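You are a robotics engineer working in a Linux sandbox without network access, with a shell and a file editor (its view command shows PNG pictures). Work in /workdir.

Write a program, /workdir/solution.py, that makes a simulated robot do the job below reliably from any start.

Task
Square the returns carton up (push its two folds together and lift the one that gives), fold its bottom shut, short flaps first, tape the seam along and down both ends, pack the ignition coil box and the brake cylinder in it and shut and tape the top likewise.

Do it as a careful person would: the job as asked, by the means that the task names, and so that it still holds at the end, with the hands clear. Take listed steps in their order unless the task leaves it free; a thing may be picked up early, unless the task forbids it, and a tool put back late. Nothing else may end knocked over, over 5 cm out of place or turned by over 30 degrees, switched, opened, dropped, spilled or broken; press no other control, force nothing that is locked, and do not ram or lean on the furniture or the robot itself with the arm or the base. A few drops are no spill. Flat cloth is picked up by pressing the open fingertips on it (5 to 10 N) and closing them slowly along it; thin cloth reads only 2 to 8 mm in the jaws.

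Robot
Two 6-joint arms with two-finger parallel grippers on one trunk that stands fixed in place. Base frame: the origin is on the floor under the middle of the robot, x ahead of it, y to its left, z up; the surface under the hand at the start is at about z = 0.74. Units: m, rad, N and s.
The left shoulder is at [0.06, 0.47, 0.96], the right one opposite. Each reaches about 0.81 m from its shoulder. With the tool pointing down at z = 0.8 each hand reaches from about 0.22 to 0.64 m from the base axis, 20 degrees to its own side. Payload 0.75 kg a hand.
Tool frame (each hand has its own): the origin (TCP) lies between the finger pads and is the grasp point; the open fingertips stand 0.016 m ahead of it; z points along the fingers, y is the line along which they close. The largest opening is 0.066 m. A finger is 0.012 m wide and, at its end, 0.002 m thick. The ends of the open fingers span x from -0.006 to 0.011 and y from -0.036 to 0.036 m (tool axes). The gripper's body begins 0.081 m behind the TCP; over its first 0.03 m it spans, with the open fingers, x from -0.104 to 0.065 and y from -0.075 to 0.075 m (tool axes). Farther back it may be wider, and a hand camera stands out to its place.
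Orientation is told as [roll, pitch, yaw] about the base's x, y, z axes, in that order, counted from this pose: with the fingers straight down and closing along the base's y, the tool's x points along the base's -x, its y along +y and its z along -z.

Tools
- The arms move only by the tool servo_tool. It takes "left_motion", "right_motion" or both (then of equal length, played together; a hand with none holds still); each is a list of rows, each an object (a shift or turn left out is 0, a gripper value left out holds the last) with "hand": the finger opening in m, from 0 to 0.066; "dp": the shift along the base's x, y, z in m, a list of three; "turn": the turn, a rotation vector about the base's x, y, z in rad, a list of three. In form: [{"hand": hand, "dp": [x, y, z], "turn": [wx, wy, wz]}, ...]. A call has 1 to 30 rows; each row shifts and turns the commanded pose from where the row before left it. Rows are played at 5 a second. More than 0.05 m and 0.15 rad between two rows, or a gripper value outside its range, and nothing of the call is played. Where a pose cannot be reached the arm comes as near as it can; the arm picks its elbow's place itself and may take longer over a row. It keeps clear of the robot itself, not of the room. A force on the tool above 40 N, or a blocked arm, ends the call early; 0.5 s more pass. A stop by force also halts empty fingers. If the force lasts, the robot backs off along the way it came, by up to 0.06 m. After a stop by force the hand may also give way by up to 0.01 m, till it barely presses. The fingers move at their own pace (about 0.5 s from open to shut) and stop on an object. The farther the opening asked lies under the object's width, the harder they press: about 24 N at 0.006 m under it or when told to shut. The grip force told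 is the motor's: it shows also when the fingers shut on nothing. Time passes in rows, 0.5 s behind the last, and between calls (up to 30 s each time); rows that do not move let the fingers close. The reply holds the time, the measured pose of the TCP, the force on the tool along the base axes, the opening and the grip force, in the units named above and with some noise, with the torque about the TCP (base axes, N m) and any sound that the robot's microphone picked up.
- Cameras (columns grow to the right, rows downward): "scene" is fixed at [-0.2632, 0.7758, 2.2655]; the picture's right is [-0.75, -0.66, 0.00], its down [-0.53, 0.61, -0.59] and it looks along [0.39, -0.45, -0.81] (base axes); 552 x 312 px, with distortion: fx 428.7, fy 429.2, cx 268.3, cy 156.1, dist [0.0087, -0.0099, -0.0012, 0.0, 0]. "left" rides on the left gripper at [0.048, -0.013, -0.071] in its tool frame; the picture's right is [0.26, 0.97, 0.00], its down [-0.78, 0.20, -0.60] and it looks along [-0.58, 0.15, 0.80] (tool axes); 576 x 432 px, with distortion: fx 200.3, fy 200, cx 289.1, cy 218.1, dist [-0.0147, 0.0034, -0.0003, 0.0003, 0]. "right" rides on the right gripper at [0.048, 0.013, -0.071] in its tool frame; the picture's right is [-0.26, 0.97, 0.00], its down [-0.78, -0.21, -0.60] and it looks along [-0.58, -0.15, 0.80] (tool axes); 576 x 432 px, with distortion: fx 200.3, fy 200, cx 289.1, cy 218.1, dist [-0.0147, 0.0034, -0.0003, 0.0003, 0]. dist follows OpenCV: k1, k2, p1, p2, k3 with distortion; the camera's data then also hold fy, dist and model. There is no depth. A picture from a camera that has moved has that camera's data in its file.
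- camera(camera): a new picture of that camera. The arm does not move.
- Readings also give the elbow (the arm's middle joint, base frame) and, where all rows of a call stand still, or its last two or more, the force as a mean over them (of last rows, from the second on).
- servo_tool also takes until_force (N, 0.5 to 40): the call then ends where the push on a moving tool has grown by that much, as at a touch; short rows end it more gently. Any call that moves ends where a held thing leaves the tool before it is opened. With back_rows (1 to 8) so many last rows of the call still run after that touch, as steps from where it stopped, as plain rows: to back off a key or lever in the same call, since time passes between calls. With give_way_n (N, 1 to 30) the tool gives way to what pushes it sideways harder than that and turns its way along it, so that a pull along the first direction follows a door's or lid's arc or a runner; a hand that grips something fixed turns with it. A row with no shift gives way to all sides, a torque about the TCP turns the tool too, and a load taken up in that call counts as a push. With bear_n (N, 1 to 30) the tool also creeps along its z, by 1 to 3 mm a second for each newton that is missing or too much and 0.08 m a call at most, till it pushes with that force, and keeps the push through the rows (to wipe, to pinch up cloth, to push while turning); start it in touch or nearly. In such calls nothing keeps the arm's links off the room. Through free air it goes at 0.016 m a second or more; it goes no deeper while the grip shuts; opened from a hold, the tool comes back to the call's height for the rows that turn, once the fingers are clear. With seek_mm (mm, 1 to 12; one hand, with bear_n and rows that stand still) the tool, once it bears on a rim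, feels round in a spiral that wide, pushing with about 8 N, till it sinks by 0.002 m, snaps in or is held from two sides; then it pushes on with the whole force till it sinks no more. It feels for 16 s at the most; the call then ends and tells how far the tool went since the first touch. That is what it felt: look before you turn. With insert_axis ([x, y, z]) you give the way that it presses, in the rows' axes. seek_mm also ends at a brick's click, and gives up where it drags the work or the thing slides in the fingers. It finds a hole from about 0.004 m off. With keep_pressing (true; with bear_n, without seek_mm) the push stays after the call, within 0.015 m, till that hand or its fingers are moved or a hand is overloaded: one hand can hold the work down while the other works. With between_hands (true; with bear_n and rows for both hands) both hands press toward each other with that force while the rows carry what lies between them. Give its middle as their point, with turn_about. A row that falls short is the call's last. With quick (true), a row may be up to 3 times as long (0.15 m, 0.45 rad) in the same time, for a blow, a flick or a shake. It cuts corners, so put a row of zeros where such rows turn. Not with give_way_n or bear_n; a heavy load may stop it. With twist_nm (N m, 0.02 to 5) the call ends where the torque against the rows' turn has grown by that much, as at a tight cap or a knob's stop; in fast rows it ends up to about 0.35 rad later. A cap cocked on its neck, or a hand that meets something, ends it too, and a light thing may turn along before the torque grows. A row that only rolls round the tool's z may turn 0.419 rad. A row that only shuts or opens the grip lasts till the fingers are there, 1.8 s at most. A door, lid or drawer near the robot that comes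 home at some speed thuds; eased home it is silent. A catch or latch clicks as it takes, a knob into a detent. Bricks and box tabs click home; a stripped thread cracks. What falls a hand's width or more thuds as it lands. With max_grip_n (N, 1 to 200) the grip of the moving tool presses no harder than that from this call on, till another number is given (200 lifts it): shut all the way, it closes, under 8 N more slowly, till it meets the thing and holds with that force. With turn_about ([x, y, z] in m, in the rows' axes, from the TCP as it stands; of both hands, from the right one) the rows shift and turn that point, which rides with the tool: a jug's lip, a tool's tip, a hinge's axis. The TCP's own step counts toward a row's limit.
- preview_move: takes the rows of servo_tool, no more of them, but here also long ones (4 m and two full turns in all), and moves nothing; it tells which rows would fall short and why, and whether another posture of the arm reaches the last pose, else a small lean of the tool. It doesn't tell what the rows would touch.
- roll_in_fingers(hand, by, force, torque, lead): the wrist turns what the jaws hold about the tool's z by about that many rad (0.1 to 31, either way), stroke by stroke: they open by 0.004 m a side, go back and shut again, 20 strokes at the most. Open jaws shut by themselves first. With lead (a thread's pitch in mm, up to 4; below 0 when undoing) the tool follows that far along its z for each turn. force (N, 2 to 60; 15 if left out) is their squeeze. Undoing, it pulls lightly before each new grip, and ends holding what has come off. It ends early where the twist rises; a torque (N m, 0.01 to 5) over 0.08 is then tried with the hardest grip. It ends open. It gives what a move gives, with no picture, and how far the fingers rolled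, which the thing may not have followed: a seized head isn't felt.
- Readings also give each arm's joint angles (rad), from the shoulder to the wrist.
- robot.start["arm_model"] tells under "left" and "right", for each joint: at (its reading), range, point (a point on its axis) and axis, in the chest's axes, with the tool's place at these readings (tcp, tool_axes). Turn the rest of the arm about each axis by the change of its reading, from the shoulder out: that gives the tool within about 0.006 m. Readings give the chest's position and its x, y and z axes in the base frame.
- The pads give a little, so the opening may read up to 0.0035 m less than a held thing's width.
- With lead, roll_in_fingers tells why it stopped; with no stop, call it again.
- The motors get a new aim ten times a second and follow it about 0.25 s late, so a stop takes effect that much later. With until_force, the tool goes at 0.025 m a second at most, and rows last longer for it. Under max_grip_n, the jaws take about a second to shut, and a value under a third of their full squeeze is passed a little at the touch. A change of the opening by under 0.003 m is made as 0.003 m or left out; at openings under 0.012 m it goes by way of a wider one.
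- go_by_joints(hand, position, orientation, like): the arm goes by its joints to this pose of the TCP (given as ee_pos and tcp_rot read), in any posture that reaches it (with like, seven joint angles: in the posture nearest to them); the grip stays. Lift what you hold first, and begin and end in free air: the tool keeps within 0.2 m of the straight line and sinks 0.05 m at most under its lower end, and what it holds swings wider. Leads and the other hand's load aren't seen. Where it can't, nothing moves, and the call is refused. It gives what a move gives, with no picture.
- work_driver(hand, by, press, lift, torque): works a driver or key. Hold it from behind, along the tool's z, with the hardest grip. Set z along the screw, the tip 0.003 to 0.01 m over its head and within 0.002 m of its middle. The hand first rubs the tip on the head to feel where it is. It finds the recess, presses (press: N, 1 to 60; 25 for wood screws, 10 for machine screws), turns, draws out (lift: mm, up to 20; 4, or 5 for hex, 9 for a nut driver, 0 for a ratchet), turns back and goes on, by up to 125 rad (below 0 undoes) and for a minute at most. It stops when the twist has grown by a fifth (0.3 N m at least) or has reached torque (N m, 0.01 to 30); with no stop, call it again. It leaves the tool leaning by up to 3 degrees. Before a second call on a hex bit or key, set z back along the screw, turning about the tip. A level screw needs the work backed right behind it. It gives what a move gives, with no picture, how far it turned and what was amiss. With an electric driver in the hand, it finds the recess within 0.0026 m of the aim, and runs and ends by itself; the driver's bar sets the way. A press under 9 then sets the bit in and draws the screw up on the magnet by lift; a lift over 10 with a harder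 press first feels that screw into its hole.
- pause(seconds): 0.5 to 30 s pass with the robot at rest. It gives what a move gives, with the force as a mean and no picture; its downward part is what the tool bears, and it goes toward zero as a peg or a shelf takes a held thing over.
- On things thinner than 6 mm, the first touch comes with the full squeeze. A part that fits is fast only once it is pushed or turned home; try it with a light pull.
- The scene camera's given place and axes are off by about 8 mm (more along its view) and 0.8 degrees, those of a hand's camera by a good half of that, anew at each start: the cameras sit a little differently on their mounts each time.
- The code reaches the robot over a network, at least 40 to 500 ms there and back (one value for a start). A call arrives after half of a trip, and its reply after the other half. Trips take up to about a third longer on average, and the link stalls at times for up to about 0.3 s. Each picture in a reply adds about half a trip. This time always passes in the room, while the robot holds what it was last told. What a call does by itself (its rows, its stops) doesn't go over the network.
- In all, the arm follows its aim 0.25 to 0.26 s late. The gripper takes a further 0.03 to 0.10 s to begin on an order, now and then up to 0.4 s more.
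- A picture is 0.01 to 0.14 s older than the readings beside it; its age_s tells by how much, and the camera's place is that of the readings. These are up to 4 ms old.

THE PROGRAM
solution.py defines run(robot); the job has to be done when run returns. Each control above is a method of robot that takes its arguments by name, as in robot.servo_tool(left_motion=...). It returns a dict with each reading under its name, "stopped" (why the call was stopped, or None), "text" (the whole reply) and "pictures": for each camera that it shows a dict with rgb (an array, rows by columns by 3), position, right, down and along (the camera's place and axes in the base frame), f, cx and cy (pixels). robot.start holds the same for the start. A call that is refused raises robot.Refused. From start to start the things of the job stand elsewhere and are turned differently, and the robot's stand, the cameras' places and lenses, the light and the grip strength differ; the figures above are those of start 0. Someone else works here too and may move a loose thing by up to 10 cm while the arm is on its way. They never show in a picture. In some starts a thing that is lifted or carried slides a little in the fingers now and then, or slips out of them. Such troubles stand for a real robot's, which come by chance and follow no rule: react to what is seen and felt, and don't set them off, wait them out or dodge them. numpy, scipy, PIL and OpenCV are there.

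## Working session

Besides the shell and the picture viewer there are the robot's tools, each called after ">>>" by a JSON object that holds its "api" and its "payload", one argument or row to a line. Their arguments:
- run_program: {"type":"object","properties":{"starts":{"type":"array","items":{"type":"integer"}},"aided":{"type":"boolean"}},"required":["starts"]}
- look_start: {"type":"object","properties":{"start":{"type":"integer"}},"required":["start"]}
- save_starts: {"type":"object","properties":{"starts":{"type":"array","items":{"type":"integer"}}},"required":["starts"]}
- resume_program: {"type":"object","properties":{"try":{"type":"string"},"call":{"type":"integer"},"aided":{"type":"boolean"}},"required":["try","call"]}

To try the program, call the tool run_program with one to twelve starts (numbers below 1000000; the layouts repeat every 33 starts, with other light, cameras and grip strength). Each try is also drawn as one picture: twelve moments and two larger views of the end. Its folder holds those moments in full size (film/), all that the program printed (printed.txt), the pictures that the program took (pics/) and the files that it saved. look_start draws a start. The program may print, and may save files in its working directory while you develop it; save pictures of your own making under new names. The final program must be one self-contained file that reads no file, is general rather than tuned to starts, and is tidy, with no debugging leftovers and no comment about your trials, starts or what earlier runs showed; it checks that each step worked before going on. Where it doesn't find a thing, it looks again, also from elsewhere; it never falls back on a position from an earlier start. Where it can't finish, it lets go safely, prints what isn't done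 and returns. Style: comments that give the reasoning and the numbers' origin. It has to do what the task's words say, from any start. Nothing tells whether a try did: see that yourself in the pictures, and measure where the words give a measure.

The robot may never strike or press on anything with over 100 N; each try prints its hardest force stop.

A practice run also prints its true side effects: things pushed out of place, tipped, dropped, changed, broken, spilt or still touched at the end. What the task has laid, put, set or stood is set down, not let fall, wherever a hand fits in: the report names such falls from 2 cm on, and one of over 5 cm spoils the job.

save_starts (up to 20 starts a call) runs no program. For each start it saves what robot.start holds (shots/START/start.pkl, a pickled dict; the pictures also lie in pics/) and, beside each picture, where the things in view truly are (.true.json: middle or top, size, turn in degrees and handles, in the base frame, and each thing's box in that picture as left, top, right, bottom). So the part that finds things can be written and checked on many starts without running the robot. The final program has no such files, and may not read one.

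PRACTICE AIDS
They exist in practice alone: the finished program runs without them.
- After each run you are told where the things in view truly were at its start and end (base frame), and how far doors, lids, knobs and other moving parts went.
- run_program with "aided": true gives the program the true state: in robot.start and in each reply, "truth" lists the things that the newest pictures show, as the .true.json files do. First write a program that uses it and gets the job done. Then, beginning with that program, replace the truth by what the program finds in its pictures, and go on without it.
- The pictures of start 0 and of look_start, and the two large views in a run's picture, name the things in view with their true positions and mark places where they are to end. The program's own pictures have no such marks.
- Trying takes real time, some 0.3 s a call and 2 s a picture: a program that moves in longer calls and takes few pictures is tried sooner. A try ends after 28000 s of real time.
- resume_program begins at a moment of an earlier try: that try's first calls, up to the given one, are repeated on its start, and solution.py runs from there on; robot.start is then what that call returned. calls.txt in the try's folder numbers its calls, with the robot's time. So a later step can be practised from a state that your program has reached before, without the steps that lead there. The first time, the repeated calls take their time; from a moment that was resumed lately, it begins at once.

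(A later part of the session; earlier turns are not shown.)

View /workdir/view/s109_0.png

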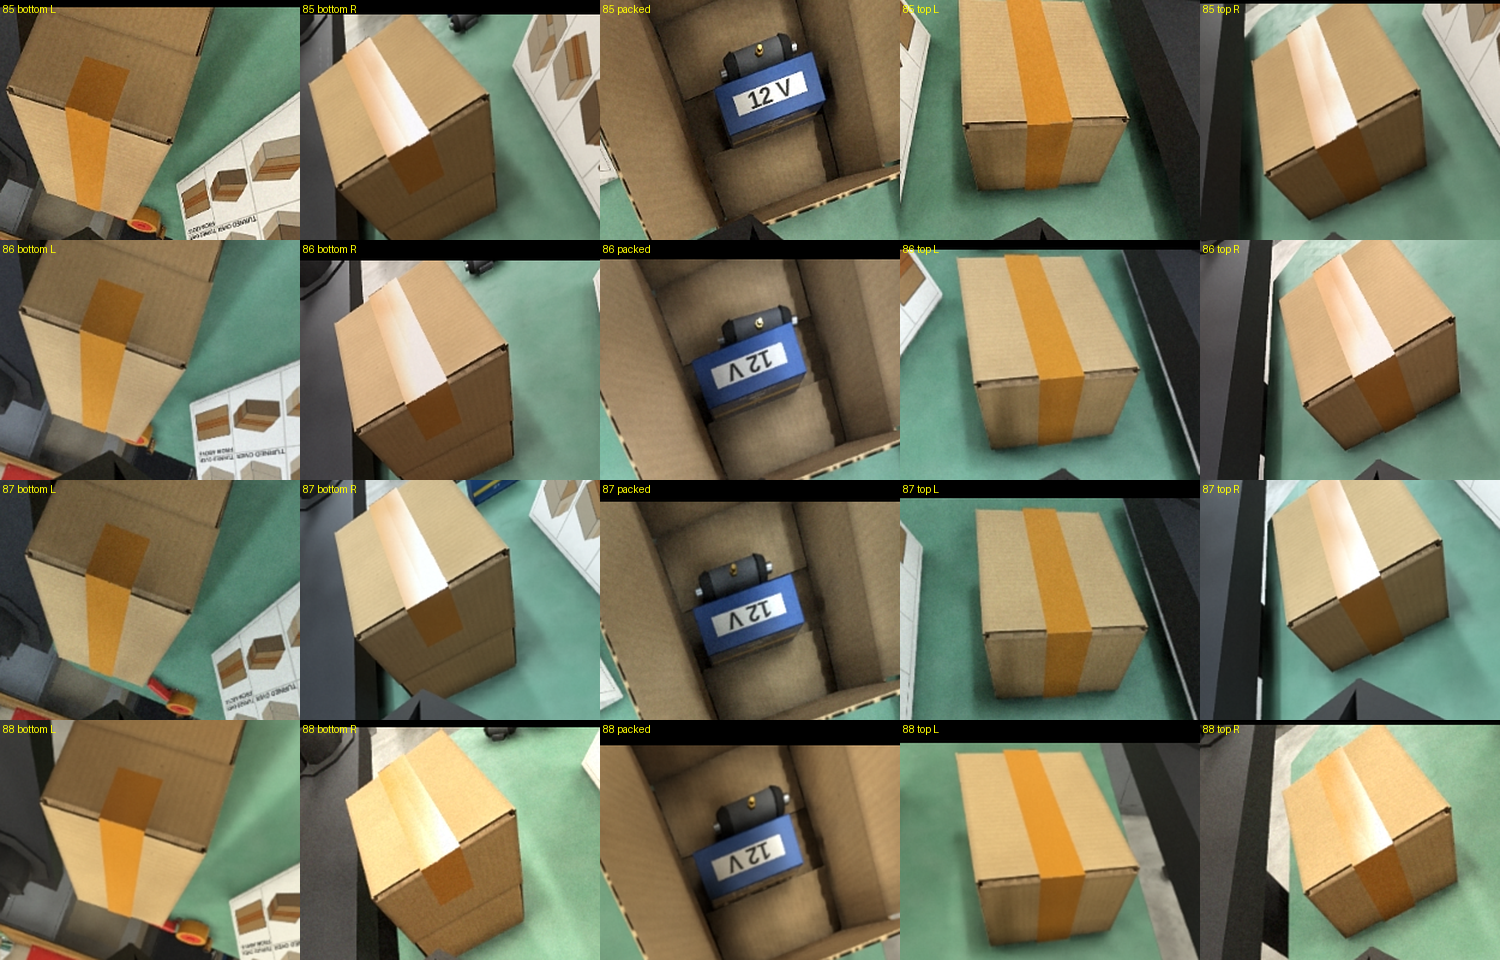

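View /workdir/view/s109_1.png

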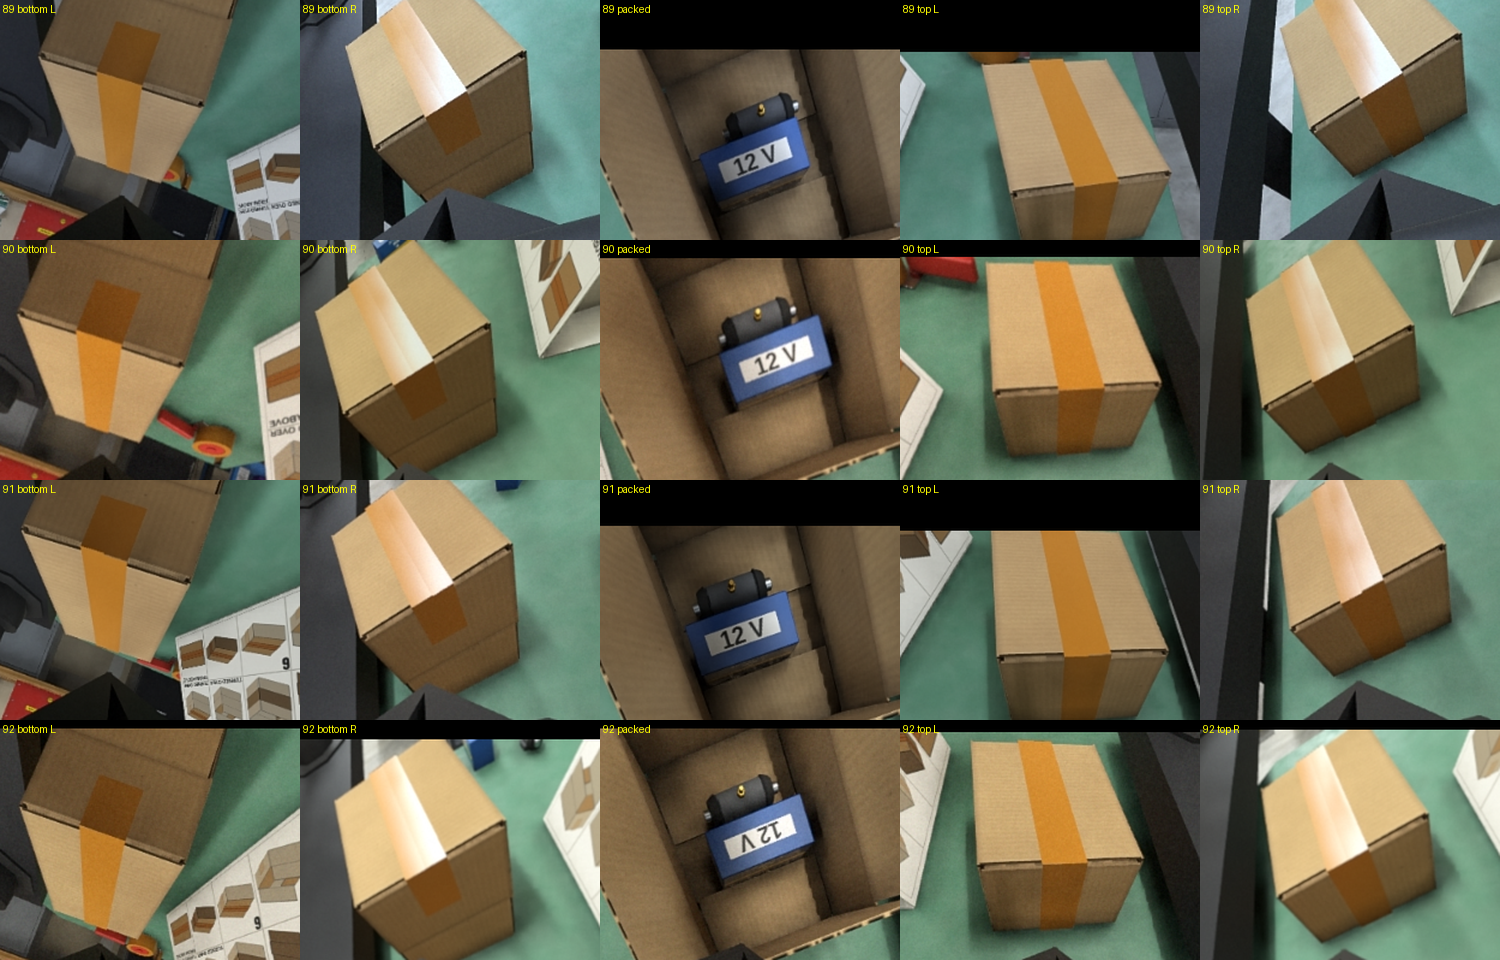

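View /workdir/view/s109_2.png

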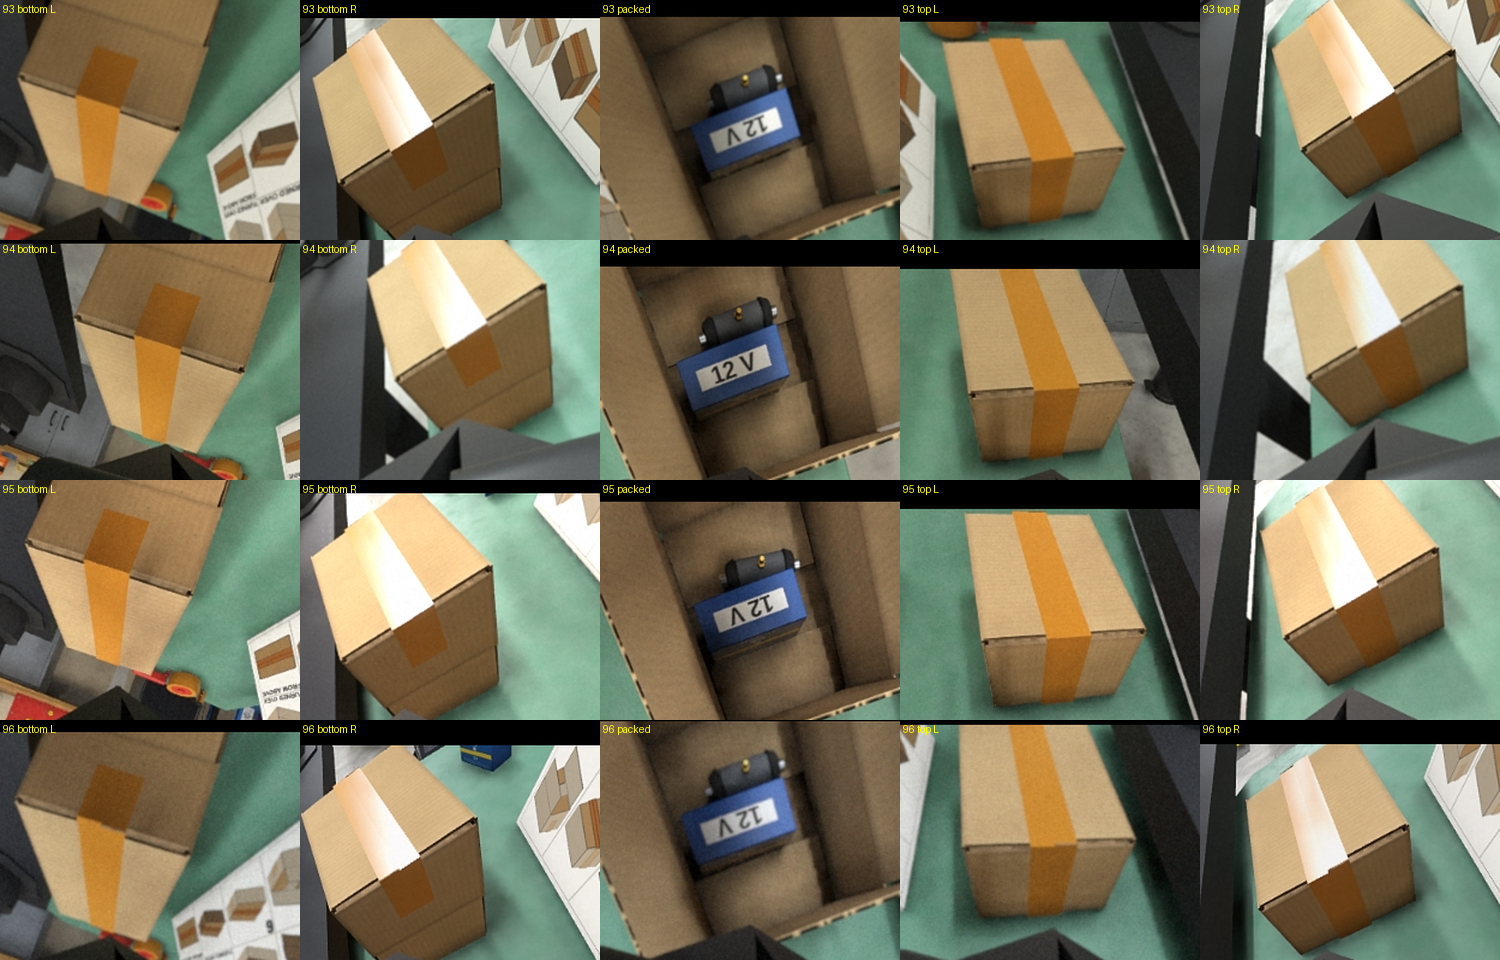

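View /workdir/view/e109.png

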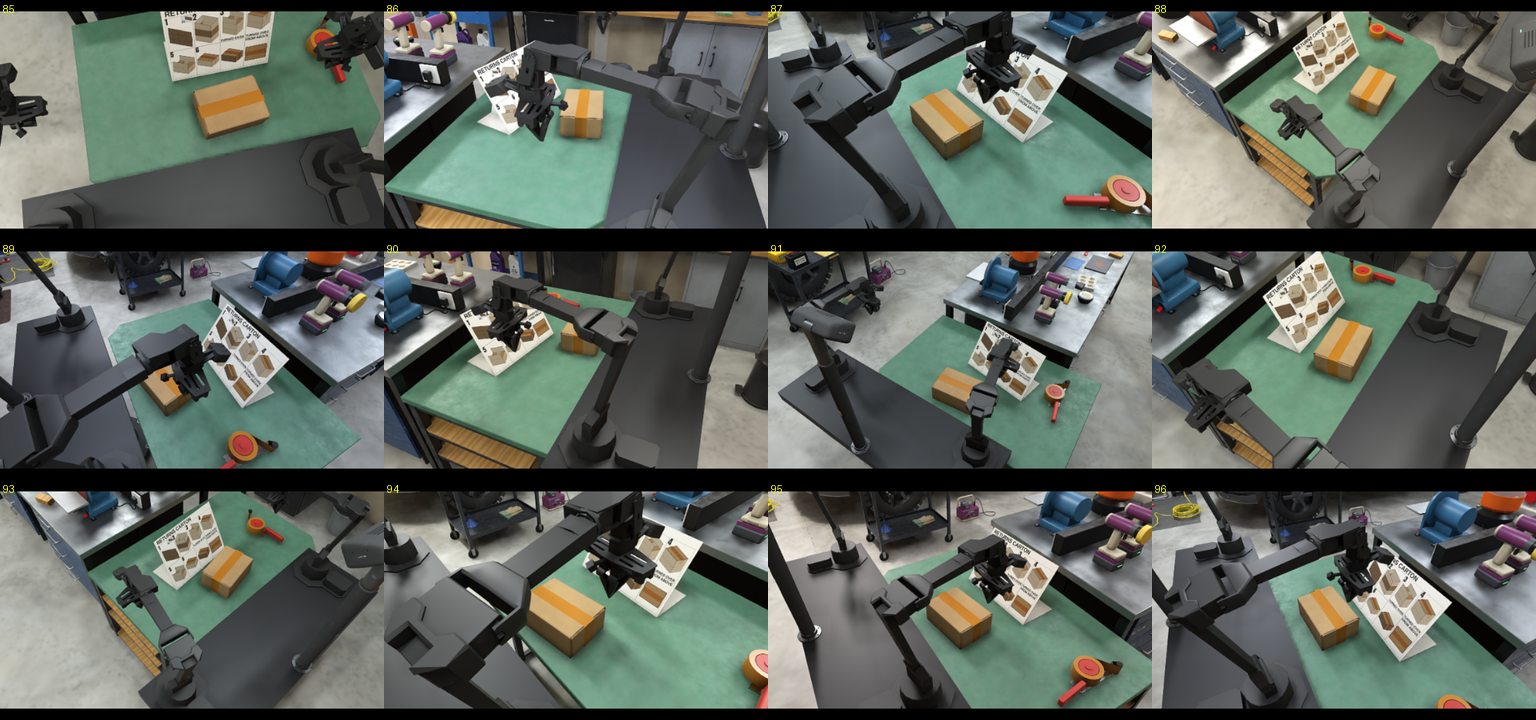

